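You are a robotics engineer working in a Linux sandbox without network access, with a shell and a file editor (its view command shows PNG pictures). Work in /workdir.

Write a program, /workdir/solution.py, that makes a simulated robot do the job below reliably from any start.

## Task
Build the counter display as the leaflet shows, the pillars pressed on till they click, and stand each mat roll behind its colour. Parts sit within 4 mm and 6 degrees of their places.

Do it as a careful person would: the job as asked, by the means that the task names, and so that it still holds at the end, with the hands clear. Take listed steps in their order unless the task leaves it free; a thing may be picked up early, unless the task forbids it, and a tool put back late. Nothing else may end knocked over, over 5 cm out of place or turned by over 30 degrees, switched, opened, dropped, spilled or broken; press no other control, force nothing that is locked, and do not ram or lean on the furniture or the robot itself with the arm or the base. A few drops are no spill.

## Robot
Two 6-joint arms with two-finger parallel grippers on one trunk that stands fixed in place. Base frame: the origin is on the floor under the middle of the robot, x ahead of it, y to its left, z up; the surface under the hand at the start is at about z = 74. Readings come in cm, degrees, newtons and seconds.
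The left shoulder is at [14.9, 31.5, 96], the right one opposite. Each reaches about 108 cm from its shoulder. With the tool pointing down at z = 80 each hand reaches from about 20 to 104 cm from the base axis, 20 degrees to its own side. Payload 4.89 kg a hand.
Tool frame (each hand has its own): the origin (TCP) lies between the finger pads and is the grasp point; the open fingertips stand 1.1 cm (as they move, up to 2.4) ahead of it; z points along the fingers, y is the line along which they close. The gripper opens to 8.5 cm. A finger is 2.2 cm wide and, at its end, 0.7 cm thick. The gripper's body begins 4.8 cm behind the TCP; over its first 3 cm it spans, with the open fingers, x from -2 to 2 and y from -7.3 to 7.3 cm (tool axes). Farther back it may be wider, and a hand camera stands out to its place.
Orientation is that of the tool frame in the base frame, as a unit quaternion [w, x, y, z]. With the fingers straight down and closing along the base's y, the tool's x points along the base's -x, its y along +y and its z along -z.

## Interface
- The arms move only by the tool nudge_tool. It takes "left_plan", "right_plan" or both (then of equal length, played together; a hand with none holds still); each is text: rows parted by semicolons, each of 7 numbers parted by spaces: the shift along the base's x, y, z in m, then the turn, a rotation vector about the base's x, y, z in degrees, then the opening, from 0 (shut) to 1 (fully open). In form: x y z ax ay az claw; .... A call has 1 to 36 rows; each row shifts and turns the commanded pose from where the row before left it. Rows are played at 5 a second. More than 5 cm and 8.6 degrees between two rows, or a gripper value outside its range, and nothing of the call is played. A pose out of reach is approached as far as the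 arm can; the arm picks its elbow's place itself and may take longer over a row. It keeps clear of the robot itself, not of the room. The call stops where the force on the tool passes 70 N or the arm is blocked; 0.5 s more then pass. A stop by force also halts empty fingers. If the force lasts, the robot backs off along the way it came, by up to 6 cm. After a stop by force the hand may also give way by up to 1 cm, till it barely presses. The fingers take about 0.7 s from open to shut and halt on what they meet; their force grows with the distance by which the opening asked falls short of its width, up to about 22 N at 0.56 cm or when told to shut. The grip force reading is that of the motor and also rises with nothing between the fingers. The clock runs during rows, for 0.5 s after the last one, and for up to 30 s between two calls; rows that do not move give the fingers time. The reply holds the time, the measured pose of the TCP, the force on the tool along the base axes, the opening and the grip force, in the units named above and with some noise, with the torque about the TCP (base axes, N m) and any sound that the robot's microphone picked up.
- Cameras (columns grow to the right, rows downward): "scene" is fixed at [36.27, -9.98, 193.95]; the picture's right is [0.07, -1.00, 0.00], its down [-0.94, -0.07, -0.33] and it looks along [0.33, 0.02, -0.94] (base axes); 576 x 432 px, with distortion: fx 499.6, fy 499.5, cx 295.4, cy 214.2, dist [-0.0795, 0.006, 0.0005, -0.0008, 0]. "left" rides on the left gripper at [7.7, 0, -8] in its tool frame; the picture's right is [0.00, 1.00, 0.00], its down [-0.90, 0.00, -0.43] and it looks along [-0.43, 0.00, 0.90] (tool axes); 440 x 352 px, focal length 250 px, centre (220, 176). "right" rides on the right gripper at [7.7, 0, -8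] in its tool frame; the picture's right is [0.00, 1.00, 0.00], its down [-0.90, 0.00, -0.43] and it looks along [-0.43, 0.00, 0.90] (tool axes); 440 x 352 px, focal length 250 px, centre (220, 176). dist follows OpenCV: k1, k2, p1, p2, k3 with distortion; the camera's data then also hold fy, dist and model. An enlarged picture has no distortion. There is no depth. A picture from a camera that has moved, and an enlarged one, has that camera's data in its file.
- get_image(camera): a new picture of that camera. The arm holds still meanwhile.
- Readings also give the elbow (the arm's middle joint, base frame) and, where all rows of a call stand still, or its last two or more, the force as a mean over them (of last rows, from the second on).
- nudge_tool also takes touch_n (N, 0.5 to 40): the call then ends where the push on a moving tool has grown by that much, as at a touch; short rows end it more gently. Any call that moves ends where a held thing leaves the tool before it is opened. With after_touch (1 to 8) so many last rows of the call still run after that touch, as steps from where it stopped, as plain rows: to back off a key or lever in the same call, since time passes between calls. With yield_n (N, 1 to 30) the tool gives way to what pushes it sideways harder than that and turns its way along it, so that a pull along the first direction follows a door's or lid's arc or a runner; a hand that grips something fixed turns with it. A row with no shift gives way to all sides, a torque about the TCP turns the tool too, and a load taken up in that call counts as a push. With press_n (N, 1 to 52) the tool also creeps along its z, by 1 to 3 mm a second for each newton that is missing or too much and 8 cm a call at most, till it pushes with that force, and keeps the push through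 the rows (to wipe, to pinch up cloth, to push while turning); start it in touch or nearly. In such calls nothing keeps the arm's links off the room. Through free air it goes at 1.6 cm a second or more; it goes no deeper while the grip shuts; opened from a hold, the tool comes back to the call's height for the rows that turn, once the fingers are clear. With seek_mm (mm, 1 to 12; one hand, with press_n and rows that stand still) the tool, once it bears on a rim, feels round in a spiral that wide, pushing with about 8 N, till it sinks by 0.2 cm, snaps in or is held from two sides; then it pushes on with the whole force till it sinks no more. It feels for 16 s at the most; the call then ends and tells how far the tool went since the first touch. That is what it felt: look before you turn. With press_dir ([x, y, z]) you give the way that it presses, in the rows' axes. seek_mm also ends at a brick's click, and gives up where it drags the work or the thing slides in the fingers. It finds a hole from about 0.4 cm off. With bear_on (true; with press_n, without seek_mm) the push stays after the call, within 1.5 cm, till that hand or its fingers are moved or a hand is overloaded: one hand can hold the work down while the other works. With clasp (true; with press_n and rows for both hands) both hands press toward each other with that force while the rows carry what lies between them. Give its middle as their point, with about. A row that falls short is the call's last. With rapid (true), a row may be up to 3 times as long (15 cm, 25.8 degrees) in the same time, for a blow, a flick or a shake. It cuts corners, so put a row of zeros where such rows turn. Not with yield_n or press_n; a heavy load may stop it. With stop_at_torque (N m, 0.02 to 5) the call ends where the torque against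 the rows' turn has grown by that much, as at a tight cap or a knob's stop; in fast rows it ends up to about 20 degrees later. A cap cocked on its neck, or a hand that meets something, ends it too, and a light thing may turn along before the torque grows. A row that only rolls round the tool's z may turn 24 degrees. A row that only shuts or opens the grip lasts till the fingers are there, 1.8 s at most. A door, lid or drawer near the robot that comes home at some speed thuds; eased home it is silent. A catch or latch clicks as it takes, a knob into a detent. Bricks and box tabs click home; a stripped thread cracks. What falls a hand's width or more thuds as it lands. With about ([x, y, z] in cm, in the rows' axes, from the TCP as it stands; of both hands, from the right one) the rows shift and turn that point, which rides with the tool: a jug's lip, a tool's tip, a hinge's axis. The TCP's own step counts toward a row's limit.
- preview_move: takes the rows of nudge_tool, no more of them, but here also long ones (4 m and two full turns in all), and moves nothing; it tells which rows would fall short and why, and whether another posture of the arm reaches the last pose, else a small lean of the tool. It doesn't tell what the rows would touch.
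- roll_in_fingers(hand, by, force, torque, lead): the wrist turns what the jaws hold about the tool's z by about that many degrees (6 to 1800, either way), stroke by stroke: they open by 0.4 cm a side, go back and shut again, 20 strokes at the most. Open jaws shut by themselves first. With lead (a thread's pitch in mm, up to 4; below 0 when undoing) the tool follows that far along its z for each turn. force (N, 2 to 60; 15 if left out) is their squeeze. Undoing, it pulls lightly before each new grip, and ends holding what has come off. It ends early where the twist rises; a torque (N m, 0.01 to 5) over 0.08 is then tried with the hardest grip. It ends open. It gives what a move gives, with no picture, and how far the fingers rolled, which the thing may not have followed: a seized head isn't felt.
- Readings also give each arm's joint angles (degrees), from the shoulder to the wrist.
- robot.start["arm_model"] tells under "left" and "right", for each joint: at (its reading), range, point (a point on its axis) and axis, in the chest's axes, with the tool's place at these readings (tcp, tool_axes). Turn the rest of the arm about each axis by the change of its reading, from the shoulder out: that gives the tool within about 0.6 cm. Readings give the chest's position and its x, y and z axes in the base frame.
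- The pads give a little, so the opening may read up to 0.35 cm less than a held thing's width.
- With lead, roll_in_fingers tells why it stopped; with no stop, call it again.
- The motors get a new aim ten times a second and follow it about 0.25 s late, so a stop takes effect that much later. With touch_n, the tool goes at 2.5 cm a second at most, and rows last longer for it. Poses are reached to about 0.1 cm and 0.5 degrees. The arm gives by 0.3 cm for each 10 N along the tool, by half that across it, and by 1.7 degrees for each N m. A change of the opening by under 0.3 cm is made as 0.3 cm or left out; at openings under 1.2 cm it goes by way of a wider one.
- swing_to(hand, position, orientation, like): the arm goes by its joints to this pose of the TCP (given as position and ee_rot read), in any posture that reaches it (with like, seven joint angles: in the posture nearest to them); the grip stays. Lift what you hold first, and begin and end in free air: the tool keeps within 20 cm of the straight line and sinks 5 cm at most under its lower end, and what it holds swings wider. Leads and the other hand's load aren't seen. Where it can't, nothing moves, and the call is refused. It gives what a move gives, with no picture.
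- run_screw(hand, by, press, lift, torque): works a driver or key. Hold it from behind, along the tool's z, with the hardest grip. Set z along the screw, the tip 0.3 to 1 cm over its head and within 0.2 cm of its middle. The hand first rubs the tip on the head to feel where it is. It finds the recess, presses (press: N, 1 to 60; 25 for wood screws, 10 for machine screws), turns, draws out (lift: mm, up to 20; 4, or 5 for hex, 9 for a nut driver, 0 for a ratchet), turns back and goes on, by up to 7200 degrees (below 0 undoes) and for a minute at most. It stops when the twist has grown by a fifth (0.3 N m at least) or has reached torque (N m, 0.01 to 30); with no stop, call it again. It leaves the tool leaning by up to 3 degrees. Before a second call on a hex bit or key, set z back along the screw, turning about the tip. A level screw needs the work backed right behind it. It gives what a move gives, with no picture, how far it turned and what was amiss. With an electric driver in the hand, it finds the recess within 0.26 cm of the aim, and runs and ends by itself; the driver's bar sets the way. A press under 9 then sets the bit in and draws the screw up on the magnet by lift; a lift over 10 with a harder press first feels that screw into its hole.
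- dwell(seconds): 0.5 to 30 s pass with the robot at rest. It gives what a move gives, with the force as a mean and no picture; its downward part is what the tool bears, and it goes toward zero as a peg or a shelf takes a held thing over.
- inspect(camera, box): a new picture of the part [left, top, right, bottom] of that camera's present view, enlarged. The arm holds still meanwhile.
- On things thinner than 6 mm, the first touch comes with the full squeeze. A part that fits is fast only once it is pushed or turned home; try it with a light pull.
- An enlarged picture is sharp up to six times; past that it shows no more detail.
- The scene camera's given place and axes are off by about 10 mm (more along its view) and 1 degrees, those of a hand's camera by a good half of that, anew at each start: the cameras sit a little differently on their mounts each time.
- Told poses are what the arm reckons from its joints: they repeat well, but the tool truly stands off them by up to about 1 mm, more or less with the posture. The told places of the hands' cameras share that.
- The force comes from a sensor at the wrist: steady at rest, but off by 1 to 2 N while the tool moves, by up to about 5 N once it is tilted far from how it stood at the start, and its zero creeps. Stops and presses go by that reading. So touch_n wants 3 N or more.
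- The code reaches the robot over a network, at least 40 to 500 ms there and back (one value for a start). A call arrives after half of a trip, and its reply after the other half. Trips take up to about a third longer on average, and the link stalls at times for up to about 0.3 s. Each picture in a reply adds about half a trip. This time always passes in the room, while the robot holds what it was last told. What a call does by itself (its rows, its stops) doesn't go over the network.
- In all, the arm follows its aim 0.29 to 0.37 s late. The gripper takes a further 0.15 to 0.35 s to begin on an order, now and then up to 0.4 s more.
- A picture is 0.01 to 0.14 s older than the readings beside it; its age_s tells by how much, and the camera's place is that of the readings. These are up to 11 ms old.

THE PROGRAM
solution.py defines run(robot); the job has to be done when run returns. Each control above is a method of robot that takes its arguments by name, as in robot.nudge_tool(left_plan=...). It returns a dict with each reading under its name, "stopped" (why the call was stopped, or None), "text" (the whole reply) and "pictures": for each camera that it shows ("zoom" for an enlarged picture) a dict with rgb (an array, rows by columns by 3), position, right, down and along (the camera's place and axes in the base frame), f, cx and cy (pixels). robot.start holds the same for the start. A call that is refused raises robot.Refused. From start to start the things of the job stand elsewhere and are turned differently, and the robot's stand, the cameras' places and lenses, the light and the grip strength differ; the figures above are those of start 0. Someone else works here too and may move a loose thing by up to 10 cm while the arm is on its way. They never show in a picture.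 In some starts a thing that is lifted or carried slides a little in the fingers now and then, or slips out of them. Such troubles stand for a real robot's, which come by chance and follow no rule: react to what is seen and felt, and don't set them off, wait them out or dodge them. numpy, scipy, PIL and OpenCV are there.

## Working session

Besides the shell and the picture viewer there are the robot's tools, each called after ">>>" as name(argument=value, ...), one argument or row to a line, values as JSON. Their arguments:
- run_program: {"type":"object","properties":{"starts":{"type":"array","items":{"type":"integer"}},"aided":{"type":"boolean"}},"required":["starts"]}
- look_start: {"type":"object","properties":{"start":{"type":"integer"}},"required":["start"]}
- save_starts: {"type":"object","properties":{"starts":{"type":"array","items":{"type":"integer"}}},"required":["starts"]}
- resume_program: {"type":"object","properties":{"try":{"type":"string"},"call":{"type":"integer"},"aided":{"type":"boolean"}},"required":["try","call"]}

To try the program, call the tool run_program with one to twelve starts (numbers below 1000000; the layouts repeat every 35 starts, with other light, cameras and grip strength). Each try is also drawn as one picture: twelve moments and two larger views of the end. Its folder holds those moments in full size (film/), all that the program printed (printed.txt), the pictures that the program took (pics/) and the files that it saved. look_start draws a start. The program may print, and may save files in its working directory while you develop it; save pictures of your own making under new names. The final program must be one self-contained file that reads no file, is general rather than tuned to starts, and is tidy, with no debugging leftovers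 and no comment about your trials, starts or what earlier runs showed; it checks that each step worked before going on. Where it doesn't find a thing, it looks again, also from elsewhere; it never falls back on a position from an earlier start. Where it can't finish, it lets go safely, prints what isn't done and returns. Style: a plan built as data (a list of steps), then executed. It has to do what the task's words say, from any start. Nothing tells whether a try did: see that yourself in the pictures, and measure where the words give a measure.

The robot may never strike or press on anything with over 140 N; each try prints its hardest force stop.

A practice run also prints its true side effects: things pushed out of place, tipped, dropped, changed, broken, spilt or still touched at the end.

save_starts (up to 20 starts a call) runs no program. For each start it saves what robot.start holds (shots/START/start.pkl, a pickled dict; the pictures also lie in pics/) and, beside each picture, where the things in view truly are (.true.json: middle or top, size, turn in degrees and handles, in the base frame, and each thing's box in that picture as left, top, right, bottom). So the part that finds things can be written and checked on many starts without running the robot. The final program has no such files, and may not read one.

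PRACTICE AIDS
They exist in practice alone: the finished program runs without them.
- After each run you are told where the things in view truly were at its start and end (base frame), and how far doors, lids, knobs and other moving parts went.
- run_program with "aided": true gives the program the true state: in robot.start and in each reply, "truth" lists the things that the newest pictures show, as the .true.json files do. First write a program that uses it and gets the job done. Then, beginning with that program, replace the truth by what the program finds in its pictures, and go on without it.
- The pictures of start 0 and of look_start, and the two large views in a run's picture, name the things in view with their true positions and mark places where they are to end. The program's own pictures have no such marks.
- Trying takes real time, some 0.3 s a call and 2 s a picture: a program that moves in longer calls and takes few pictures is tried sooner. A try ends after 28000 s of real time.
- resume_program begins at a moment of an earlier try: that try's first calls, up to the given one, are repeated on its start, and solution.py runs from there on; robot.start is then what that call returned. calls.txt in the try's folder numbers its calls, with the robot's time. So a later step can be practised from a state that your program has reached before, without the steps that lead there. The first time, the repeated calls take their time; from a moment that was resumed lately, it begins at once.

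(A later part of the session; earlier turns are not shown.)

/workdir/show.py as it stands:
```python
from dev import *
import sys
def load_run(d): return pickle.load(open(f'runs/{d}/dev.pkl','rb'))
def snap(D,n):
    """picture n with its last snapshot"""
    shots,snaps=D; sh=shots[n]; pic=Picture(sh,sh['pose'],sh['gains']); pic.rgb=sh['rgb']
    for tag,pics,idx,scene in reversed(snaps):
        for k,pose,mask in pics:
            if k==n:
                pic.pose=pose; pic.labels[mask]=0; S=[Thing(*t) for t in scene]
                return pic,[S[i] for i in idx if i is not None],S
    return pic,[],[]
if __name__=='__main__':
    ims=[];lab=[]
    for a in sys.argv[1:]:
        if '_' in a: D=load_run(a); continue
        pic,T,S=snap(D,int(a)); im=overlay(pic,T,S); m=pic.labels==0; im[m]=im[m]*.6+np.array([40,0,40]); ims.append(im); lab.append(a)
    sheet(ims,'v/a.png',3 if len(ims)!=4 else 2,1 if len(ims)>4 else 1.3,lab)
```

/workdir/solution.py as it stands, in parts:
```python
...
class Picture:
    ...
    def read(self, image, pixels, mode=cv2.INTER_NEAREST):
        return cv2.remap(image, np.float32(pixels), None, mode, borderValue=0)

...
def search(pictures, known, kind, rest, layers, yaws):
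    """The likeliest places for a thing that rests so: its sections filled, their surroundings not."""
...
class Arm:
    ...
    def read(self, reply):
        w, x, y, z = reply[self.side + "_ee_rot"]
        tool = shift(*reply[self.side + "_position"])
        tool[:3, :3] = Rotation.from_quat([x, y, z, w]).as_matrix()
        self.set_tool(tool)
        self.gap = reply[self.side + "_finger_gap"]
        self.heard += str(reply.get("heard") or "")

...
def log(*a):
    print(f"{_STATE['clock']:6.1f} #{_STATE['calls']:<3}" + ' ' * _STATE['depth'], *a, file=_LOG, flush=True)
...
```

>>> run_program(
  starts=[86,81,92,93,94,105,106,107,108,109,110,111],
  aided=true,
)

```text
start 86: the program ran to its end; ended at 636 s after 267 calls; force stops 0; side effects: none; picture: runs/040_start86/film.png
truly, at the start (base frame, cm): display base middle [79.1, 6.1, 75.5], turned -25.0 degrees; mat roll middle [78.3, 33.5, 82.1], turned 44.0 degrees; mat roll middle [71.1, 29.6, 82.1], turned 94.0 degrees; header card middle [98.6, 36.9, 83.1], turned -123.0 degrees; mat roll middle [74.4, 40.7, 82.1], turned -106.0 degrees; mat roll middle [76.6, 27.9, 82.1], turned 144.0 degrees; hole deck middle [78.6, -25.3, 75.3], turned -91.0 degrees; mat roll middle [79.9, 39.1, 82.1], turned -56.0 degrees; mat roll middle [72.7, 35.1, 82.1], turned -6.0 degrees; pillar middle [61.2, -1.8, 77.5], turned -89.0 degrees; pillar middle [66.3, -16.0, 77.5], turned -125.0 degrees; pillar middle [63.2, -22.3, 77.5], turned -76.0 degrees; pillar middle [67.4, -21.6, 77.5], turned -70.0 degrees; roll holder middle [75.5, 34.3, 75.6], turned -106.0 degrees
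truly, at the end (base frame, cm): display base middle [79.1, 6.1, 75.5], turned -25.0 degrees; mat roll middle [74.4, 10.0, 82.7], turned -26.0 degrees; mat roll middle [72.1, 4.8, 82.7], turned 69.0 degrees; header card middle [81.4, 11.3, 90.1], turned 155.0 degrees; mat roll middle [77.3, 2.3, 82.7], turned -146.0 degrees; mat roll middle [79.8, 7.5, 82.7], turned -46.0 degrees; hole deck middle [79.1, 6.1, 83.3], turned -25.0 degrees; mat roll middle [85.0, 5.2, 82.7], turned 39.0 degrees; mat roll middle [82.7, 0.0, 82.7], turned -61.0 degrees; pillar middle [91.0, 6.9, 79.6], turned -69.0 degrees; pillar middle [86.2, -3.5, 79.6], turned -119.0 degrees; pillar middle [72.1, 15.6, 79.6], turned -41.0 degrees; pillar middle [67.3, 5.2, 79.6], turned -66.0 degrees
The display is built.

start 81: the program ran to its end; ended at 878 s after 313 calls; force stops 0; side effects: none; picture: runs/040_start81/film.png
truly, at the start (base frame, cm): display base middle [86.7, -0.5, 75.5], turned 1.0 degrees; mat roll middle [82.2, 23.8, 82.1], turned 61.0 degrees; mat roll middle [76.6, 17.8, 82.1], turned 111.0 degrees; header card middle [102.0, 29.6, 83.1], turned -103.0 degrees; mat roll middle [76.3, 29.4, 82.1], turned -89.0 degrees; mat roll middle [82.4, 18.0, 82.1], turned 161.0 degrees; hole deck middle [94.9, -28.9, 75.3], turned 108.0 degrees; mat roll middle [82.1, 29.6, 82.1], turned -39.0 degrees; mat roll middle [76.4, 23.6, 82.1], turned 11.0 degrees; pillar middle [78.4, -15.6, 75.0], turned -178.0 degrees; pillar middle [78.5, -20.9, 77.5], turned -81.0 degrees; pillar middle [75.3, -29.5, 77.5], turned -82.0 degrees; pillar middle [76.7, -35.0, 75.0], turned -158.0 degrees; roll holder middle [79.3, 23.7, 75.6], turned -89.0 degrees
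truly, at the end (base frame, cm): display base middle [86.7, -0.5, 75.5], turned 0.0 degrees; mat roll middle [80.9, 1.1, 82.7], turned 17.0 degrees; mat roll middle [80.9, -4.7, 82.7], turned 97.0 degrees; header card middle [86.6, 5.2, 90.1], turned -180.0 degrees; mat roll middle [86.8, -4.7, 82.7], turned -118.0 degrees; mat roll middle [86.7, 1.2, 82.7], turned 71.0 degrees; hole deck middle [86.8, -0.5, 83.3], turned 0.0 degrees; mat roll middle [92.6, 1.2, 82.7], turned 52.0 degrees; mat roll middle [92.6, -4.7, 82.7], turned -31.0 degrees; pillar middle [76.4, -6.2, 79.6], turned 17.0 degrees; pillar middle [97.1, 5.3, 79.6], turned -65.0 degrees; pillar middle [97.2, -6.1, 79.6], turned -67.0 degrees; pillar middle [76.3, 5.2, 79.6], turned -149.0 degrees
pillar 3 on its stud: the pillar has slipped out of the fingers
the deck on the pillars: the deck has slipped out of the fingers
The display is built.

start 92: the program ran to its end; ended at 633 s after 254 calls; force stops 0; side effects: none; picture: runs/040_start92/film.png
truly, at the start (base frame, cm): display base middle [80.7, 3.2, 75.5], turned 79.0 degrees; mat roll middle [70.6, 29.3, 82.1], turned 64.0 degrees; mat roll middle [65.2, 23.2, 82.1], turned 114.0 degrees; header card middle [98.0, 34.7, 83.1], turned -63.0 degrees; mat roll middle [64.4, 34.7, 82.1], turned -86.0 degrees; mat roll middle [71.0, 23.5, 82.1], turned 164.0 degrees; hole deck middle [82.4, -28.2, 75.3], turned -96.0 degrees; mat roll middle [70.2, 35.1, 82.1], turned -36.0 degrees; mat roll middle [64.8, 28.9, 82.1], turned 14.0 degrees; pillar middle [65.7, -4.2, 75.0], turned 155.0 degrees; pillar middle [63.4, -12.9, 77.5], turned -118.0 degrees; pillar middle [68.1, -16.7, 77.5], turned -104.0 degrees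; pillar middle [69.9, -22.3, 77.5], turned -114.0 degrees; roll holder middle [67.7, 29.1, 75.6], turned -86.0 degrees
truly, at the end (base frame, cm): display base middle [80.7, 3.2, 75.5], turned 79.0 degrees; mat roll middle [77.9, -2.2, 82.7], turned -7.0 degrees; mat roll middle [83.5, -3.3, 82.7], turned 88.0 degrees; header card middle [74.9, 4.2, 90.1], turned -101.0 degrees; mat roll middle [79.0, 3.5, 82.7], turned -142.0 degrees; mat roll middle [84.7, 2.4, 82.7], turned -178.0 degrees; hole deck middle [80.6, 3.2, 83.3], turned 79.0 degrees; mat roll middle [80.2, 9.2, 82.7], turned -92.0 degrees; mat roll middle [85.8, 8.1, 82.7], turned -87.0 degrees; pillar middle [73.1, -5.9, 79.6], turned -162.0 degrees; pillar middle [88.2, 12.3, 79.6], turned -99.0 degrees; pillar middle [77.0, 14.5, 79.6], turned -85.0 degrees; pillar middle [84.3, -8.1, 79.6], turned -110.0 degrees
The display is built.

start 93: the program ran to its end; ended at 637 s after 263 calls; force stops 0; side effects: none; picture: runs/040_start93/film.png
truly, at the start (base frame, cm): display base middle [88.8, -1.1, 75.5], turned -11.0 degrees; mat roll middle [77.9, 22.3, 82.1], turned 74.0 degrees; mat roll middle [73.7, 15.2, 82.1], turned 124.0 degrees; header card middle [95.2, 33.7, 83.1], turned -96.0 degrees; mat roll middle [70.9, 26.5, 82.1], turned -76.0 degrees; mat roll middle [79.3, 16.6, 82.1], turned 174.0 degrees; hole deck middle [91.7, -28.2, 75.3], turned -66.0 degrees; mat roll middle [76.5, 27.9, 82.1], turned -26.0 degrees; mat roll middle [72.3, 20.9, 82.1], turned 24.0 degrees; pillar middle [68.0, -17.8, 77.5], turned -79.0 degrees; pillar middle [76.0, -17.9, 77.5], turned -90.0 degrees; pillar middle [68.2, -26.3, 77.5], turned -60.0 degrees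; pillar middle [73.9, -35.9, 75.0], turned -171.0 degrees; roll holder middle [75.1, 21.6, 75.6], turned -76.0 degrees
truly, at the end (base frame, cm): display base middle [88.7, -1.1, 75.5], turned -11.0 degrees; mat roll middle [83.4, 1.6, 82.7], turned 18.0 degrees; mat roll middle [82.2, -4.1, 82.7], turned 113.0 degrees; header card middle [89.9, 4.5, 90.1], turned 169.0 degrees; mat roll middle [88.0, -5.1, 82.7], turned -102.0 degrees; mat roll middle [89.1, 0.4, 82.7], turned 163.0 degrees; hole deck middle [88.8, -1.1, 83.3], turned -11.0 degrees; mat roll middle [94.8, -0.6, 82.7], turned 53.0 degrees; mat roll middle [93.7, -6.2, 82.7], turned -17.0 degrees; pillar middle [79.6, 6.5, 79.6], turned -60.0 degrees; pillar middle [100.0, 2.5, 79.6], turned -86.0 degrees; pillar middle [97.8, -8.7, 79.6], turned -41.0 degrees; pillar middle [77.4, -4.7, 79.6], turned -55.0 degrees
The display is built.

start 94: the program ran to its end; ended at 946 s after 443 calls; force stops 0; side effects: none; picture: runs/040_start94/film.png
truly, at the start (base frame, cm): display base middle [80.2, 0.3, 75.5], turned -104.0 degrees; mat roll middle [83.0, 28.3, 82.1], turned 60.0 degrees; mat roll middle [77.1, 22.5, 82.1], turned 110.0 degrees; header card middle [96.4, 27.1, 83.1], turned -104.0 degrees; mat roll middle [77.2, 34.1, 82.1], turned -90.0 degrees; mat roll middle [82.9, 22.5, 82.1], turned 160.0 degrees; hole deck middle [87.3, -36.5, 75.3], turned 82.0 degrees; mat roll middle [83.0, 34.1, 82.1], turned -40.0 degrees; mat roll middle [77.2, 28.3, 82.1], turned 10.0 degrees; pillar middle [75.2, -16.6, 75.0], turned 12.0 degrees; pillar middle [75.0, -28.2, 77.5], turned -108.0 degrees; pillar middle [66.8, -13.7, 77.5], turned -109.0 degrees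; pillar middle [63.6, -33.3, 75.0], turned 24.0 degrees
truly, at the end (base frame, cm): display base middle [80.1, 0.3, 75.5], turned -105.0 degrees; mat roll middle [77.4, 6.9, 82.7], turned 4.0 degrees; mat roll middle [83.0, 5.4, 82.7], turned 6.0 degrees; header card middle [85.6, -1.1, 90.1], turned 75.0 degrees; mat roll middle [81.7, -0.1, 82.7], turned -105.0 degrees; mat roll middle [76.1, 1.2, 82.7], turned 55.0 degrees; hole deck middle [80.1, 0.2, 83.3], turned -105.0 degrees; mat roll middle [80.2, -5.7, 82.7], turned 63.0 degrees; mat roll middle [74.4, -4.3, 82.7], turned -19.0 degrees; pillar middle [83.0, -11.2, 79.6], turned -166.0 degrees; pillar middle [77.2, 11.8, 79.6], turned -77.0 degrees; pillar middle [88.2, 8.9, 79.6], turned -94.0 degrees; pillar middle [71.9, -8.4, 79.6], turned -52.0 degrees
pillar 3 on its stud: the pillar has slipped out of the fingers
the deck on the pillars: the deck does not go in
The display is built.

start 105: the program ran to its end; ended at 620 s after 263 calls; force stops 0; side effects: none; picture: runs/040_start105/film.png
truly, at the start (base frame, cm): display base middle [83.1, -6.9, 75.5], turned 144.0 degrees; mat roll middle [73.5, 18.1, 82.1], turned 25.0 degrees; mat roll middle [65.4, 16.7, 82.1], turned 75.0 degrees; header card middle [96.4, 25.0, 83.1], turned -93.0 degrees; mat roll middle [72.1, 26.2, 82.1], turned -125.0 degrees; mat roll middle [70.2, 13.3, 82.1], turned 125.0 degrees; hole deck middle [87.0, -38.2, 75.3], turned 133.0 degrees; mat roll middle [76.9, 22.8, 82.1], turned -75.0 degrees; mat roll middle [68.8, 21.4, 82.1], turned -25.0 degrees; pillar middle [64.3, -16.5, 75.0], turned 0.0 degrees; pillar middle [64.4, -20.5, 77.5], turned -96.0 degrees; pillar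 middle [67.8, -29.6, 75.0], turned 140.0 degrees; pillar middle [60.7, -27.8, 77.5], turned -93.0 degrees; roll holder middle [71.1, 19.8, 75.6], turned -125.0 degrees; card holder middle [96.4, 25.0, 75.7], turned -93.0 degrees
truly, at the end (base frame, cm): display base middle [82.7, -6.9, 75.5], turned 143.0 degrees; mat roll middle [86.3, -11.6, 82.7], turned -59.0 degrees; mat roll middle [89.8, -7.1, 82.7], turned 68.0 degrees; header card middle [79.2, -11.5, 90.1], turned -37.0 degrees; mat roll middle [81.8, -8.1, 82.7], turned -42.0 degrees; mat roll middle [85.1, -3.5, 82.7], turned 113.0 degrees; hole deck middle [82.7, -6.9, 83.3], turned 143.0 degrees; mat roll middle [80.5, 0.0, 82.7], turned -97.0 degrees; mat roll middle [77.0, -4.7, 82.7], turned -48.0 degrees; pillar middle [77.8, 3.9, 79.6], turned -158.0 degrees; pillar middle [87.6, -17.8, 79.6], turned -103.0 degrees; pillar middle [71.0, -5.2, 79.6], turned -155.0 degrees; pillar middle [94.4, -8.6, 79.6], turned -85.0 degrees
The display is built.

start 106: the program ran to its end; ended at 644 s after 267 calls; force stops 0; side effects: none; picture: runs/040_start106/film.png
truly, at the start (base frame, cm): display base middle [85.3, -6.6, 75.5], turned -83.0 degrees; mat roll middle [86.0, 19.9, 82.1], turned 76.0 degrees; mat roll middle [82.1, 12.7, 82.1], turned 126.0 degrees; header card middle [102.0, 22.4, 83.1], turned -93.0 degrees; mat roll middle [78.8, 23.9, 82.1], turned -74.0 degrees; mat roll middle [87.6, 14.3, 82.1], turned 176.0 degrees; hole deck middle [88.1, -35.9, 75.3], turned 19.0 degrees; mat roll middle [84.4, 25.5, 82.1], turned -24.0 degrees; mat roll middle [80.5, 18.3, 82.1], turned 26.0 degrees; pillar middle [68.6, -20.8, 75.0], turned -139.0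 degrees; pillar middle [66.2, -28.1, 77.5], turned -81.0 degrees; pillar middle [70.2, -30.1, 77.5], turned -71.0 degrees; pillar middle [68.9, -40.1, 77.5], turned -72.0 degrees
truly, at the end (base frame, cm): display base middle [85.3, -6.6, 75.5], turned -83.0 degrees; mat roll middle [80.3, -1.4, 82.7], turned 38.0 degrees; mat roll middle [86.0, -0.6, 82.7], turned 101.0 degrees; header card middle [90.9, -6.0, 90.1], turned -83.0 degrees; mat roll middle [86.8, -6.5, 82.7], turned -82.0 degrees; mat roll middle [81.1, -7.1, 82.7], turned -155.0 degrees; hole deck middle [85.2, -6.6, 83.3], turned -83.0 degrees; mat roll middle [87.6, -12.2, 82.7], turned 68.0 degrees; mat roll middle [81.7, -12.8, 82.7], turned 13.0 degrees; pillar middle [81.0, -17.7, 79.6], turned 142.0 degrees; pillar middle [89.7, 4.4, 79.6], turned -66.0 degrees; pillar middle [92.3, -16.2, 79.6], turned -63.0 degrees; pillar middle [78.4, 3.0, 79.6], turned -35.0 degrees
The display is built.

start 107: the program ran to its end; ended at 577 s after 261 calls; force stops 0; side effects: none; picture: runs/040_start107/film.png
truly, at the start (base frame, cm): display base middle [79.9, -3.4, 75.5], turned 177.0 degrees; mat roll middle [86.6, 26.5, 82.1], turned 70.0 degrees; mat roll middle [81.8, 19.8, 82.1], turned 120.0 degrees; header card middle [104.3, 24.0, 83.1], turned -92.0 degrees; mat roll middle [79.9, 31.2, 82.1], turned -80.0 degrees; mat roll middle [87.5, 20.8, 82.1], turned 170.0 degrees; hole deck middle [91.8, -26.8, 75.3], turned 91.0 degrees; mat roll middle [85.6, 32.2, 82.1], turned -30.0 degrees; mat roll middle [80.8, 25.5, 82.1], turned 20.0 degrees; pillar middle [71.2, -17.7, 75.0], turned 129.0 degrees; pillar middle [76.4, -29.7, 77.5], turned -123.0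 degrees; pillar middle [79.4, -34.6, 77.5], turned -92.0 degrees; pillar middle [66.7, -25.1, 77.5], turned -90.0 degrees
truly, at the end (base frame, cm): display base middle [79.9, -3.4, 75.5], turned 177.0 degrees; mat roll middle [85.9, 0.6, 82.7], turned -38.0 degrees; mat roll middle [85.7, -5.2, 82.7], turned 42.0 degrees; header card middle [79.7, -9.0, 90.1], turned -3.0 degrees; mat roll middle [80.1, 0.8, 82.7], turned -98.0 degrees; mat roll middle [79.9, -4.9, 82.7], turned 152.0 degrees; hole deck middle [80.0, -3.4, 83.3], turned 177.0 degrees; mat roll middle [74.4, 1.2, 82.7], turned -78.0 degrees; mat roll middle [74.1, -4.7, 82.7], turned 2.0 degrees; pillar middle [69.3, -8.6, 79.6], turned -168.0 degrees; pillar middle [90.0, -9.6, 79.6], turned -111.0 degrees; pillar middle [69.8, 2.8, 79.6], turned -65.0 degrees; pillar middle [90.6, 1.8, 79.6], turned -63.0 degrees
The display is built.

start 108: the program ran to its end; ended at 564 s after 259 calls; force stops 0; side effects: none; picture: runs/040_start108/film.png
truly, at the start (base frame, cm): display base middle [82.8, -5.4, 75.5], turned 42.0 degrees; mat roll middle [75.5, 25.1, 82.1], turned 42.0 degrees; mat roll middle [68.2, 21.3, 82.1], turned 92.0 degrees; header card middle [99.6, 22.1, 83.1], turned -114.0 degrees; mat roll middle [71.7, 32.4, 82.1], turned -108.0 degrees; mat roll middle [73.7, 19.6, 82.1], turned 142.0 degrees; hole deck middle [83.9, -34.5, 75.3], turned -36.0 degrees; mat roll middle [77.2, 30.6, 82.1], turned -58.0 degrees; mat roll middle [70.0, 26.8, 82.1], turned -8.0 degrees; pillar middle [64.0, -10.4, 77.5], turned -86.0 degrees; pillar middle [63.5, -19.8, 77.5], turned -69.0 degrees; pillar middle [66.0, -29.1, 77.5], turned -64.0 degrees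; pillar middle [67.0, -35.0, 77.5], turned -80.0 degrees; roll holder middle [72.7, 26.0, 75.6], turned -108.0 degrees
truly, at the end (base frame, cm): display base middle [82.7, -5.4, 75.5], turned 42.0 degrees; mat roll middle [77.4, -8.0, 82.7], turned 40.0 degrees; mat roll middle [81.1, -12.4, 82.7], turned 74.0 degrees; header card middle [78.9, -1.1, 90.1], turned -138.0 degrees; mat roll middle [81.6, -4.1, 82.7], turned -111.0 degrees; mat roll middle [85.4, -8.6, 82.7], turned 139.0 degrees; hole deck middle [82.7, -5.3, 83.3], turned 42.0 degrees; mat roll middle [85.9, -0.3, 82.7], turned -16.0 degrees; mat roll middle [89.8, -4.6, 82.7], turned -26.0 degrees; pillar middle [94.3, -2.7, 79.6], turned -75.0 degrees; pillar middle [71.2, -8.1, 79.6], turned -72.0 degrees; pillar middle [86.7, 5.8, 79.6], turned -37.0 degrees; pillar middle [78.7, -16.6, 79.6], turned -68.0 degrees
The display is built.

start 109: the program ran to its end; ended at 574 s after 259 calls; force stops 0; side effects: none; picture: runs/040_start109/film.png
truly, at the start (base frame, cm): display base middle [81.2, -7.6, 75.5], turned 172.0 degrees; mat roll middle [78.9, 14.4, 82.1], turned 51.0 degrees; mat roll middle [72.2, 9.6, 82.1], turned 101.0 degrees; header card middle [96.1, 23.0, 83.1], turned -79.0 degrees; mat roll middle [74.1, 21.0, 82.1], turned -99.0 degrees; mat roll middle [77.9, 8.7, 82.1], turned 151.0 degrees; hole deck middle [83.1, -33.5, 75.3], turned 152.0 degrees; mat roll middle [79.8, 20.1, 82.1], turned -49.0 degrees; mat roll middle [73.2, 15.3, 82.1], turned 1.0 degrees; pillar middle [64.6, -22.0, 75.0], turned 55.0 degrees; pillar middle [66.0, -29.6, 77.5], turned -113.0 degrees; pillar middle [61.8, -29.6, 77.5], turned -99.0 degrees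; pillar middle [62.1, -44.0, 77.5], turned -89.0 degrees
truly, at the end (base frame, cm): display base middle [81.1, -7.6, 75.5], turned 172.0 degrees; mat roll middle [87.3, -4.2, 82.7], turned 75.0 degrees; mat roll middle [86.6, -9.9, 82.7], turned 78.0 degrees; header card middle [80.3, -13.2, 90.1], turned -8.0 degrees; mat roll middle [81.6, -3.4, 82.7], turned -92.0 degrees; mat roll middle [80.9, -9.0, 82.7], turned 142.0 degrees; hole deck middle [81.1, -7.6, 83.3], turned 172.0 degrees; mat roll middle [75.9, -2.5, 82.7], turned -102.0 degrees; mat roll middle [75.1, -8.3, 82.7], turned -3.0 degrees; pillar middle [70.1, -11.8, 79.6], turned -173.0 degrees; pillar middle [90.7, -14.7, 79.6], turned -105.0 degrees; pillar middle [71.6, -0.6, 79.6], turned -77.0 degrees; pillar middle [92.2, -3.4, 79.6], turned -52.0 degrees
The display is built.

start 110: the program ran to its end; ended at 700 s after 288 calls; force stops 0; side effects: none; picture: runs/040_start110/film.png
truly, at the start (base frame, cm): display base middle [82.7, 4.9, 75.5], turned 132.0 degrees; mat roll middle [81.0, 37.3, 82.1], turned 71.0 degrees; mat roll middle [76.4, 30.6, 82.1], turned 121.0 degrees; header card middle [99.1, 34.1, 83.1], turned -110.0 degrees; mat roll middle [74.3, 42.0, 82.1], turned -79.0 degrees; mat roll middle [82.1, 31.6, 82.1], turned 171.0 degrees; hole deck middle [79.1, -31.3, 75.3], turned -82.0 degrees; mat roll middle [80.0, 43.0, 82.1], turned -29.0 degrees; mat roll middle [75.3, 36.3, 82.1], turned 21.0 degrees; pillar middle [63.4, -3.7, 75.0], turned -150.0 degrees; pillar middle [68.3, -14.4, 77.5], turned -74.0 degrees; pillar middle [64.2, -22.7, 75.0], turned -171.0 degrees; pillar middle [61.9, -16.4, 77.5], turned -110.0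 degrees; roll holder middle [78.2, 36.8, 75.6], turned -79.0 degrees
truly, at the end (base frame, cm): display base middle [82.6, 4.9, 75.5], turned 132.0 degrees; mat roll middle [85.3, -0.4, 82.7], turned -172.0 degrees; mat roll middle [89.6, 3.5, 82.7], turned 42.0 degrees; header card middle [78.4, 1.1, 90.1], turned 132.0 degrees; mat roll middle [81.4, 3.8, 82.7], turned -50.0 degrees; mat roll middle [85.7, 7.8, 82.7], turned 153.0 degrees; hole deck middle [82.6, 4.9, 83.3], turned 132.0 degrees; mat roll middle [81.8, 12.1, 82.7], turned -63.0 degrees; mat roll middle [77.5, 8.1, 82.7], turned 18.0 degrees; pillar middle [85.4, -6.6, 79.6], turned -158.0 degrees; pillar middle [79.9, 16.4, 79.6], turned -62.0 degrees; pillar middle [71.4, 8.8, 79.6], turned 164.0 degrees; pillar middle [93.9, 1.0, 79.6], turned -97.0 degrees
pillar 3 on its stud: the pillar has slipped out of the fingers
The display is built.

start 111: the program ran to its end; ended at 611 s after 260 calls; force stops 0; side effects: none; picture: runs/040_start111/film.png
truly, at the start (base frame, cm): display base middle [77.9, -10.8, 75.5], turned -168.0 degrees; mat roll middle [78.0, 11.0, 82.1], turned 35.0 degrees; mat roll middle [70.3, 8.2, 82.1], turned 85.0 degrees; header card middle [93.6, 23.4, 83.1], turned -101.0 degrees; mat roll middle [75.1, 18.7, 82.1], turned -115.0 degrees; mat roll middle [75.6, 5.8, 82.1], turned 135.0 degrees; hole deck middle [81.7, -45.1, 75.3], turned -74.0 degrees; mat roll middle [80.4, 16.3, 82.1], turned -65.0 degrees; mat roll middle [72.7, 13.4, 82.1], turned -15.0 degrees; pillar middle [62.5, -26.0, 77.5], turned -106.0 degrees; pillar middle [79.1, -25.0, 77.5], turned -78.0 degrees; pillar middle [74.7, -26.6, 77.5], turned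 -94.0 degrees; pillar middle [62.2, -32.1, 77.5], turned -124.0 degrees; roll holder middle [75.4, 12.2, 75.6], turned -115.0 degrees; card holder middle [93.6, 23.4, 75.7], turned -101.0 degrees
truly, at the end (base frame, cm): display base middle [77.9, -10.8, 75.5], turned -168.0 degrees; mat roll middle [82.8, -5.4, 82.7], turned -103.0 degrees; mat roll middle [83.9, -11.1, 82.7], turned 82.0 degrees; header card middle [79.1, -16.4, 90.1], turned -168.0 degrees; mat roll middle [77.2, -6.5, 82.7], turned -133.0 degrees; mat roll middle [78.3, -12.2, 82.7], turned 117.0 degrees; hole deck middle [78.0, -10.8, 83.3], turned -168.0 degrees; mat roll middle [71.4, -7.7, 82.7], turned -83.0 degrees; mat roll middle [72.6, -13.4, 82.7], turned -33.0 degrees; pillar middle [66.6, -7.2, 79.6], turned -95.0 degrees; pillar middle [68.9, -18.4, 79.6], turned -67.0 degrees; pillar middle [89.2, -14.3, 79.6], turned -83.0 degrees; pillar middle [87.0, -3.1, 79.6], turned -98.0 degrees
The display is built.
```

```bash
cd /workdir && python3 sm.py 040 | cut -c1-300; for s in 81 94 110; do echo == $s; grep -n -B4 -A3 '!! .*slipped' runs/040_start$s/log.txt | cut -c1-200 | head -24; done
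```

```text
start81 P1:L30 P2:R30 P3:L45x0 P3:R45(slid0.7/20) P4:R-60 do:R15x0 do:R30 fp:R20 bp:L20 fp:L20 bp:L20 fr:R20 br:L20 hc:L55 877.6s  | pill0.15/0x4 deck0.10/0x1 roll0.14/0x6 card0.10/0x1 
start86 P1:L15 P2:L15 P3:R15 P4:L15 do:R15 fp:L20 bp:L20 fp:L20 bp:L20 fr:L20 br:L20 hc:L20 635.9s  | pill0.14/0x4 deck0.00/0x1 roll0.20/0x6 card0.11/0x1 
start92 P1:L15 P2:L15 P3:L15 P4:R45 do:R0 fr:R20 fp:R20 fp:L20 br:L20 bp:L20 bp:L20 hc:L20 632.5s  | pill0.10/0x4 deck0.10/0x1 roll0.22/0x6 card0.22/0x1 
start93 P1:L30 P2:R30 P3:L15 P4:R-60 do:R30 fp:R20 bp:L30 fp:R20 bp:R20 fr:R20 br:L20 hc:L20 637.1s  | pill0.06/0x4 deck0.10/0x1 roll0.17/0x6 card0.11/0x1 
start94 P1:L15 P2:R15 P3:R45x0 P3:R65 P4:L45 do:R-0x12(! the deck does not go in) do:R0 bp:L20 bp:L20 br:L20 fp:L20 fp:L20 fr:L20 hc:L-55 945.8s  | pill0.14/0x4 deck0.10/0x1 roll0.20/0x6 card0.08/0x1 
start105 P1:R15 P2:R15 P3:R45 P4:R45(seek) do:R-0 fr:R20 br:R20 fp:L20 bp:L20 fp:L20 bp:R20 hc:L40 619.6s  | pill0.10/0x4 deck0.00/0x1 roll0.14/0x6 card0.08/0x1 
start106 P1:R15 P2:R15 P3:R15 P4:L45 do:R0L30(moved) bp:L30 bp:L20 fp:L20 br:L20 fp:L20 fr:L20 hc:L55 644.3s  | pill0.13/0x4 deck0.10/0x1 roll0.19/0x6 card0.11/0x1 
start107 P1:L15 P2:R15 P3:R15 P4:R45(seek) do:R-0 br:L20 fr:L20 bp:L20 fp:L20 bp:L20 fp:L20 hc:L55 576.6s  | pill0.11/0x4 deck0.10/0x1 roll0.14/0x6 card0.13/0x1 
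start108 P1:R15 P2:L15 P3:R15 P4:R15 do:R0 fp:R20 fp:R20 fr:R20 bp:L20 bp:L20 br:L20 hc:L55 563.9s  | pill0.10/0x4 deck0.10/0x1 roll0.14/0x6 card0.07/0x1 
start109 P1:R15 P2:R15 P3:R15 P4:R45 do:R-0 br:R20 fr:R20 bp:L20 fp:L20 bp:R20 fp:L20 hc:L20 573.8s  | pill0.11/0x4 deck0.00/0x1 roll0.19/0x6 card0.05/0x1 
start110 P1:L30 P2:R15 P3:L45x0 P3:L55 P4:L45 do:R-0 fr:L20 br:L20 fp:L20 bp:L20 fp:L20 bp:L20 hc:L55 699.6s  | pill0.12/0x4 deck0.00/0x1 roll0.10/0x6 card0.04/0x1 
start111 P1:L15 P2:R15 P3:L15 P4:R15 do:R-0 br:R20 bp:R20 fr:L20 bp:R20 fp:L20 fp:L20 hc:L40x2 610.5s  | pill0.20/0x4 deck0.10/0x1 roll0.26/0x6 card0.03/0x1 
== 81
21- 211.3 #68    PICK pillar left grip 10 tilt 45 at [81.94 -15.51 75] cost 0.4
22- 211.3 #69     settle pillar True pic 19 moved [-.07 -.03 0] sup 0.92 err [-.07 -.06 0] tilt 90.0/90
23- 216.4 #71     . l 5 None   p [75.98, -15.67, 76.72] F [0.4, -0.3, 0.7] gap 3.83
24- 224.4 #75      . l None stopped in row 8 (left hand): the held thing left the tool; the commanded pose is now the measured one   p [77.08, -10.48, 82.88] F [0.5, -0.1, -0.4] gap 0.0
25: 224.4 #75      !! travel Trouble the pillar has slipped out of the fingers
26- 224.4 #75  free_hands -> 
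27- 269.6 #89   LOCATE True base* 0.96 pill* 0.90 pill* 0.89 deck 0.99 leaf 0.92 card 0.80 red  0.72 pink 0.72 purp 0.66 red  0.71 pink 0.73 purp 0.74 roll 0.91 pill 0.92 pill 0.86
28- 269.6 #89  STEP pillar 3 on its stud
--
49- 386.3 #128   PICK deck right grip 22 tilt 15 at [94.82 -28.97 74] cost 0.3
50- 386.3 #129    settle deck True pic 34 moved [0 0 0] sup 0.96 err [-.08 -.07 0] yaw 0.4 tilt 0.0/0
51- 391.5 #131    . r 5 None   p [89.54, -31.4, 77.47] F [0.2, 1.0, -0.5] gap 3.77
52- 400.3 #135     . r None stopped in row 12 (right hand): the held thing left the tool; the commanded pose is now the measured one heard thud p [90.34, -21.53, 92.23] F [0.2, 0.9, -0.9] gap 0.0
53: 400.3 #135     !! travel Trouble the deck has slipped out of the fingers
54- 400.3 #135 free_hands -> 
55- 443.6 #149  LOCATE True base* 0.95 pill* 0.92 pill* 0.71 pill* 0.85 pill* 0.87 leaf 0.92 card 0.79 red  0.72 pink 0.73 purp 0.65 red  0.68 pink 0.72 purp 0.71 roll 0.92 deck 0.99
56- 443.6 #149 STEP the deck on the pillars
== 94
21- 183.4 #67    PICK pillar right grip 10 tilt 45 at [60.36 -34.80 75] cost 0.0
22- 183.4 #68     settle pillar True pic 19 moved [-.04 -.04 0] sup 0.91 err [-.03 -.11 0] tilt 90.0/90
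23- 187.7 #70     . r 5 None   p [65.64, -32.54, 76.6] F [0.6, 1.4, 0.1] gap 3.75
24- 194.2 #74      . r None stopped in row 6 (right hand): the held thing left the tool; the commanded pose is now the measured one   p [66.3, -32.06, 88.52] F [0.3, 1.2, -0.5] gap 0.0
25: 194.2 #74      !! travel Trouble the pillar has slipped out of the fingers
26- 194.2 #74  free_hands -> 
27- 232.6 #88   LOCATE True base* 0.97 pill* 0.89 pill* 0.84 deck 0.99 leaf 0.78 card 0.78 red  0.72 pink 0.72 purp 0.69 red  0.68 pink 0.67 purp 0.73 roll 0.96 pill 0.89 pill 0.91
28- 232.6 #88  STEP pillar 3 on its stud
== 110
23- 194.8 #72    PICK pillar left grip 10 tilt 45 at [66.67 -1.85 75] cost 0.3
24- 194.8 #73     settle pillar True pic 21 moved [-.13 .01 0] sup 0.95 err [.08 .06 0] tilt 90.0/90
25- 198.9 #75     . l 5 None   p [61.52, -4.85, 76.74] F [0.0, 0.1, 0.2] gap 3.76
26- 203.1 #78     . l None stopped in row 4 (left hand): the held thing left the tool; the commanded pose is now the measured one   p [61.47, -4.82, 79.11] F [0.3, 0.1, -0.5] gap 0.0
27: 203.1 #78     !! pick_up Trouble the pillar has slipped out of the fingers
28- 203.1 #78  free_hands -> 
29- 243.7 #92   LOCATE True base* 0.98 pill* 0.90 pill* 0.85 deck 0.99 leaf 0.74 card 0.84 red  0.76 pink 0.77 purp 0.59 red  0.73 pink 0.73 purp 0.64 roll 0.88 pill 0.94 pill 0.95
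30- 243.7 #92  STEP pillar 3 on its stud
```

```bash
cd /workdir && sed -n '/STEP the deck/,/STEP the .* roll/p' runs/040_start94/log.txt | cut -c1-215 | head -70
```

```text
 333.1 #125 STEP the deck on the pillars
 343.9 #127   PICK deck right grip 21 tilt -0 at [87.38 -36.43 74] cost 0.2
 343.9 #128    settle deck True pic 33 moved [-.07 -.05 0] sup 0.86 err [.01 .02 0] yaw -0.0 tilt 0.0/0
 348.0 #130    . r 5 None   p [81.77, -35.71, 77.21] F [0.0, 0.5, 0.5] gap 3.75
 364.0 #137   sight True pic 34 inhand [-.03 -.13 .03] [-.12 .05 .27] sup 0.89 carrier [-.05 .08] -0.04 sup 0.82 err [.10 -.06 -.01] yaw 0.3 tilt 0.3/0 | err [.02 -.05 0] yaw 0.4
 368.0 #140   sight True pic 36 inhand [0 -.01 -.13] [.17 -.02 -.06] sup 0.95 carrier [-.01 .06] 1.30 sup 0.73 err [.13 -.04 .11] yaw 0.4 tilt 0.5/0 | err [.02 .01 0] yaw 1.7
 371.4 #143   sight True pic 38 inhand [.01 .01 .02] [-.02 -.01 .03] sup 0.94 carrier [-.01 .01] -0.12 sup 0.73 err [.15 -.08 .06] yaw -0.1 tilt 0.2/0 | err [.01 .02 0] yaw 1.6
 374.9 #146   sight True pic 40 inhand [0 0 -.02] [.03 -.01 -.01] sup 0.95 carrier [.02 .01] 0.01 sup 0.73 err [.14 -.05 .15] yaw -0.4 tilt 0.3/0 | err [.03 .03 0] yaw 1.6
 379.9 #148   . r 6    p [85.51, -1.0, 86.28] F [-0.6, -0.6, 0.7] gap 1.48
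 381.2 #151   sight True pic 42 inhand [.01 -.01 .09] [-.11 -.07 .03] sup 0.94 carrier [.06 -.12] -1.24 sup 0.72 err [.08 -.10 -.01] yaw -0.4 tilt 0.2/0 | err [.09 -.10 0] yaw 0.4
 384.8 #154   sight True pic 44 inhand [0 -.01 -.10] [.07 -.03 0] sup 0.95 carrier [-.07 .11] 1.23 sup 0.75 err [.14 -.11 .07] yaw -0.4 tilt 0.6/1 | err [.02 .01 0] yaw 1.6
 388.1 #157   sight True pic 46 inhand [-.01 0 .01] [-.02 .02 -.03] sup 0.95 carrier [-.01 .02] 0.03 sup 0.74 err [.10 -.09 .07] yaw -0.4 tilt 0.1/0 | err [.01 .03 0] yaw 1.6
 393.1 #159   . r 6    p [85.55, -1.04, 86.28] F [-0.5, -0.9, 0.9] gap 1.48
 394.4 #162   sight True pic 48 inhand [.01 .01 0] [-.06 -.07 .05] sup 0.94 carrier [.02 -.02] 0.03 sup 0.74 err [.13 -.07 .13] yaw -0.1 tilt 0.2/0 | err [.03 .01 0] yaw 1.7
 400.6 #165   . r 6    p [85.3, -0.79, 86.32] F [0.2, -0.1, 0.9] gap 1.48
 401.9 #168   sight True pic 50 inhand [-.02 .01 .08] [.01 .19 -.10] sup 0.94 carrier [.06 -.08] -1.30 sup 0.68 err [.07 -.07 -.02] yaw -0.5 tilt 0.1/0 | err [.09 -.07 0] yaw 0.4
 405.6 #171   sight True pic 52 inhand [.01 0 -.08] [.03 .09 .02] sup 0.94 carrier [-.07 .09] 1.30 sup 0.78 err [.13 -.05 .12] yaw -0.5 tilt 0.5/0 | err [.02 .02 0] yaw 1.7
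 409.1 #174   sight True pic 54 inhand [0 -.02 .01] [.01 -.01 .07] sup 0.94 carrier [-.02 .01] 0.01 sup 0.72 err [.14 -.04 .08] yaw -0.6 tilt 0.2/0 | err [0 .03 0] yaw 1.7
 415.2 #177   . r 6    p [85.77, -1.24, 86.31] F [0.6, -0.1, -1.0] gap 1.48
 416.6 #180   sight True pic 56 inhand [-.04 .06 .06] [-.31 .80 -.14] sup 0.94 carrier [.06 -.10] -1.40 sup 0.69 err [.08 -.11 .01] yaw -0.1 tilt 0.8/1 | err [.05 -.07 0] yaw 0.3
 420.3 #183   sight True pic 58 inhand [0 -.06 -.01] [.16 .31 .22] sup 0.95 carrier [.06 0] 0.04 sup 0.64 err [.09 -.08 -.02] yaw 0.1 tilt 0.7/1 | err [.11 -.08 0] yaw 0.3
 426.4 #186   . r 6    p [85.26, -1.39, 86.28] F [1.0, -0.4, 0.2] gap 1.48
 427.7 #189   sight True pic 60 inhand [0 0 .01] [-.08 .04 -.06] sup 0.93 carrier [-.03 .01] 0.16 sup 0.69 err [.10 0 -.01] yaw -0.3 tilt 0.1/0 | err [.08 -.07 0] yaw 0.5
 431.4 #192   sight True pic 62 inhand [.02 .03 -.06] [-.05 .11 .27] sup 0.95 carrier [-.08 .05] 1.03 sup 0.77 err [.09 -.08 .13] yaw 0.0 tilt 0.4/0 | err [0 -.01 0] yaw 1.5
 435.1 #195   sight True pic 64 inhand [-.02 -.06 -.03] [.10 -.08 -.21] sup 0.94 carrier [.02 .03] 0.08 sup 0.73 err [.20 -.08 .08] yaw -0.3 tilt 0.2/0 | err [.02 .02 0] yaw 1.6
 441.2 #198   . r 6    p [85.75, -1.02, 86.3] F [0.1, -0.1, 1.5] gap 1.48
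 442.5 #201   sight True pic 66 inhand [-.01 .03 .13] [-.05 .12 -.03] sup 0.94 carrier [.03 -.10] -1.22 sup 0.73 err [.16 -.04 -.04] yaw -0.3 tilt 0.1/0 | err [.05 -.08 0] yaw 0.4
 446.0 #204   sight True pic 68 inhand [.01 .01 -.12] [.10 .01 -.02] sup 0.94 carrier [-.02 .11] 1.30 sup 0.75 err [.10 -.08 .06] yaw 0.2 tilt 0.5/0 | err [.03 .03 0] yaw 1.7
 449.6 #207   sight True pic 70 inhand [0 0 .03] [-.01 0 .03] sup 0.95 carrier [-.02 0] -0.10 sup 0.74 err [.12 -.08 .06] yaw -0.3 tilt 0.2/0 | err [.02 .02 0] yaw 1.6
 455.9 #210   . r 6    p [85.59, -0.81, 86.29] F [0.6, -0.1, 0.3] gap 1.48
 457.2 #213   sight True pic 72 inhand [0 -.01 .05] [-.08 .19 0] sup 0.94 carrier [.07 -.12] -1.20 sup 0.70 err [.12 -.01 .01] yaw -0.3 tilt 0.1/0 | err [.08 -.09 0] yaw 0.4
 460.8 #216   sight True pic 74 inhand [0 .01 -.07] [.05 .03 -.04] sup 0.95 carrier [-.06 .12] 1.24 sup 0.74 err [.11 -.06 .11] yaw 0.1 tilt 0.2/0 | err [.02 .02 0] yaw 1.6
 464.3 #219   sight True pic 76 inhand [0 -.01 -.01] [.02 .01 .03] sup 0.94 carrier [0 0] 0.04 sup 0.74 err [.10 -.01 .07] yaw -0.4 tilt 0.2/0 | err [.02 .02 0] yaw 1.6
 470.6 #222   . r 6    p [85.43, -1.38, 86.29] F [0.0, -0.3, -0.4] gap 1.48
 472.0 #225   sight True pic 78 inhand [0 -.01 0] [-.09 -.14 -.02] sup 0.93 carrier [-.02 -.01] -0.07 sup 0.81 err [.10 -.08 .05] yaw 0.2 tilt 0.2/0 | err [0 .01 0] yaw 1.6
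 475.6 #228   sight True pic 80 inhand [-.01 .02 .01] [.03 -.04 .01] sup 0.95 carrier [.02 .02] 0.01 sup 0.75 err [.07 -.02 .15] yaw -0.4 tilt 0.4/0 | err [.01 .03 0] yaw 1.6
 481.7 #231   . r 6    p [85.68, -0.51, 86.31] F [0.1, -0.1, 0.6] gap 1.48
 483.0 #234   sight True pic 82 inhand [0 0 .07] [.02 -.05 .01] sup 0.92 carrier [.09 -.12] -1.30 sup 0.69 err [.11 -.05 -.02] yaw -0.4 tilt 0.1/0 | err [.10 -.09 0] yaw 0.3
 486.3 #237   sight True pic 84 inhand [.01 -.01 -.08] [.02 .02 .03] sup 0.94 carrier [-.08 .10] 1.30 sup 0.76 err [.14 -.06 .07] yaw -0.4 tilt 0.3/0 | err [.02 .01 0] yaw 1.6
 489.9 #240   sight True pic 86 inhand [0 0 0] [.04 .01 -.02] sup 0.94 carrier [-.01 0] 0.03 sup 0.72 err [.12 -.05 .07] yaw -0.5 tilt 0.1/0 | err [.01 .02 0] yaw 1.6
 496.1 #243   . r 6    p [84.9, -1.02, 86.32] F [-0.2, 0.0, 1.1] gap 1.48
 497.4 #246   sight True pic 88 inhand [-.01 .01 -.01] [.01 .10 -.06] sup 0.94 carrier [0 0] 0.03 sup 0.76 err [.08 -.06 .11] yaw 0.1 tilt 0.8/1 | err [.01 .02 0] yaw 1.6
 500.8 #249   sight True pic 90 inhand [0 -.01 0] [0 .04 .02] sup 0.94 carrier [0 .01] -0.02 sup 0.75 err [.13 -.08 .09] yaw -0.4 tilt 0.3/0 | err [.01 .03 0] yaw 1.6
 506.7 #252   . r 6    p [85.3, -1.61, 86.3] F [0.0, -0.3, 1.0] gap 1.48
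 508.1 #255   sight True pic 92 inhand [-.01 .03 .12] [.01 .09 .01] sup 0.93 carrier [.06 -.10] -1.29 sup 0.70 err [.16 -.04 -.02] yaw 0.1 tilt 0.1/0 | err [.07 -.07 0] yaw 0.3
 511.6 #258   sight True pic 94 inhand [.01 -.03 -.14] [.10 .03 -.01] sup 0.94 carrier [-.04 .08] 1.32 sup 0.73 err [.17 -.05 .14] yaw -0.6 tilt 0.3/0 | err [.03 0 0] yaw 1.7
 515.0 #261   sight True pic 96 inhand [0 -.01 0] [.02 -.01 .05] sup 0.95 carrier [-.02 .01] -0.05 sup 0.70 err [.15 -.06 .08] yaw -0.6 tilt 0.1/0 | err [.02 .02 0] yaw 1.6
 521.0 #264   . r 6    p [86.11, -1.19, 86.3] F [0.5, -0.3, 0.5] gap 1.48
 522.3 #265   !! put_in Trouble the deck does not go in
 538.0 #270    . r 8 None   p [85.28, -32.83, 79.99] F [0.2, -0.3, -0.8] gap 1.48
 540.0 #271    . r 4    p [85.37, -32.86, 77.8] F [0.3, 0.5, 1.1] gap 1.48
 544.9 #274   set_down -> 
 544.9 #274  put_down -> 
 544.9 #274 free_hands -> 
 585.3 #288  LOCATE True base* 0.94 pill* 0.89 pill* 0.85 pill* 0.87 pill* 0.82 deck 0.99 leaf 0.77 card 0.81 red  0.70 pink 0.72 purp 0.69 red  0.69 pink 0.70 purp 0.73 roll 0.94
 585.3 #288 STEP the deck on the pillars
 603.2 #290   PICK deck right grip 20 tilt 0 at [88.17 -37.95 73.89] cost 0.1
 603.2 #291    settle deck True pic 105 moved [-.08 .03 0] sup 0.95 err [-.02 -.01 -.11] yaw -0.1 tilt 0.3/0
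 607.6 #293    . r 5 None   p [85.23, -32.95, 77.0] F [0.4, 0.0, 0.6] gap 3.6
 622.5 #300   sight True pic 106 inhand [-.01 .10 -.13] [-.15 .30 -.10] sup 0.97 carrier [.06 -.08] 0.02 sup 0.90 err [.09 -.06 .05] yaw -0.3 tilt 0.5/0 | err [.06 -.11 0] yaw 0.5
 628.0 #302   . r 6    p [85.56, -1.19, 85.05] F [-0.4, -0.2, 1.5] gap 1.48
 628.0 #304   sight True pic 108 inhand [0 0 -.02] [.20 -.03 -.03] sup 0.98 carrier [.03 -.03] 0.08 sup 0.72 err [.06 -.07 .05] yaw 0.7 tilt 0.1/0 | err [.09 -.14 0] yaw 0.6
 635.2 #309   CHECK pic 110 lean [.01 .08] sup 0.96 carrier 0.72 err [.05 -.08 0] yaw 0.5 tilt 0.0/0
 635.2 #309 STEP the back purple roll
```

```bash
cd /workdir && cat > t72.py <<'E'
import glob,re,collections
N=collections.Counter(); S=collections.Counter(); ex=[]
for d in sorted(glob.glob('runs/0[234]*_*')):
    try: src=open(d+'/solution.py').read(); L=open(d+'/log.txt').read().splitlines()
    except Exception: continue
    if 'INJECT' in src.upper() or int(d[5:8])<23: continue
    cur=None
    for l in L:
        m=re.search(r'PICK (.*?) (left|right) grip (\d+) tilt (\S+) at \[(.*?)\]',l)
        if m:
            z=float(m[5].split()[2]); kind=m[1].split()[-1]
            cur=(kind,('lying '+m[4]) if kind=='pillar' and z>74.6 else ''); N[cur]+=1
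        if 'left the tool' in l and cur: S[cur]+=1; ex.append((d[5:],cur))
for k in sorted(N): print(k,S[k],'/',N[k])
print(ex)
E
python3 t72.py; python3 show.py 040_start94 34 35 36 37 42 43
```

```text
('card', '') 5 / 95
('deck', '') 3 / 115
('pillar', '') 3 / 295
('pillar', 'lying -60') 0 / 3
('pillar', 'lying 0') 0 / 1
('pillar', 'lying 120') 0 / 1
('pillar', 'lying 15') 0 / 2
('pillar', 'lying 30') 0 / 3
('pillar', 'lying 45') 4 / 116
('pillar', 'lying 55') 0 / 9
('pillar', 'lying 60') 0 / 2
('pillar', 'lying 65') 0 / 11
('pillar', 'lying 90') 0 / 1
('roll', '') 1 / 529
[('024_start9', ('card', '')), ('025_start7', ('card', '')), ('025_start8', ('card', '')), ('027_start11', ('deck', '')), ('031_start20', ('deck', '')), ('031_start22', ('card', '')), ('036_start51', ('pillar', '')), ('037_start51', ('pillar', '')), ('037_start56', ('pillar', '')), ('038_start77', ('pillar', 'lying 45')), ('038_start77', ('card', '')), ('039_start78', ('roll', '')), ('040_start110', ('pillar', 'lying 45')), ('040_start81', ('pillar', 'lying 45')), ('040_start81', ('deck', '')), ('040_start94', ('pillar', 'lying 45'))]
```

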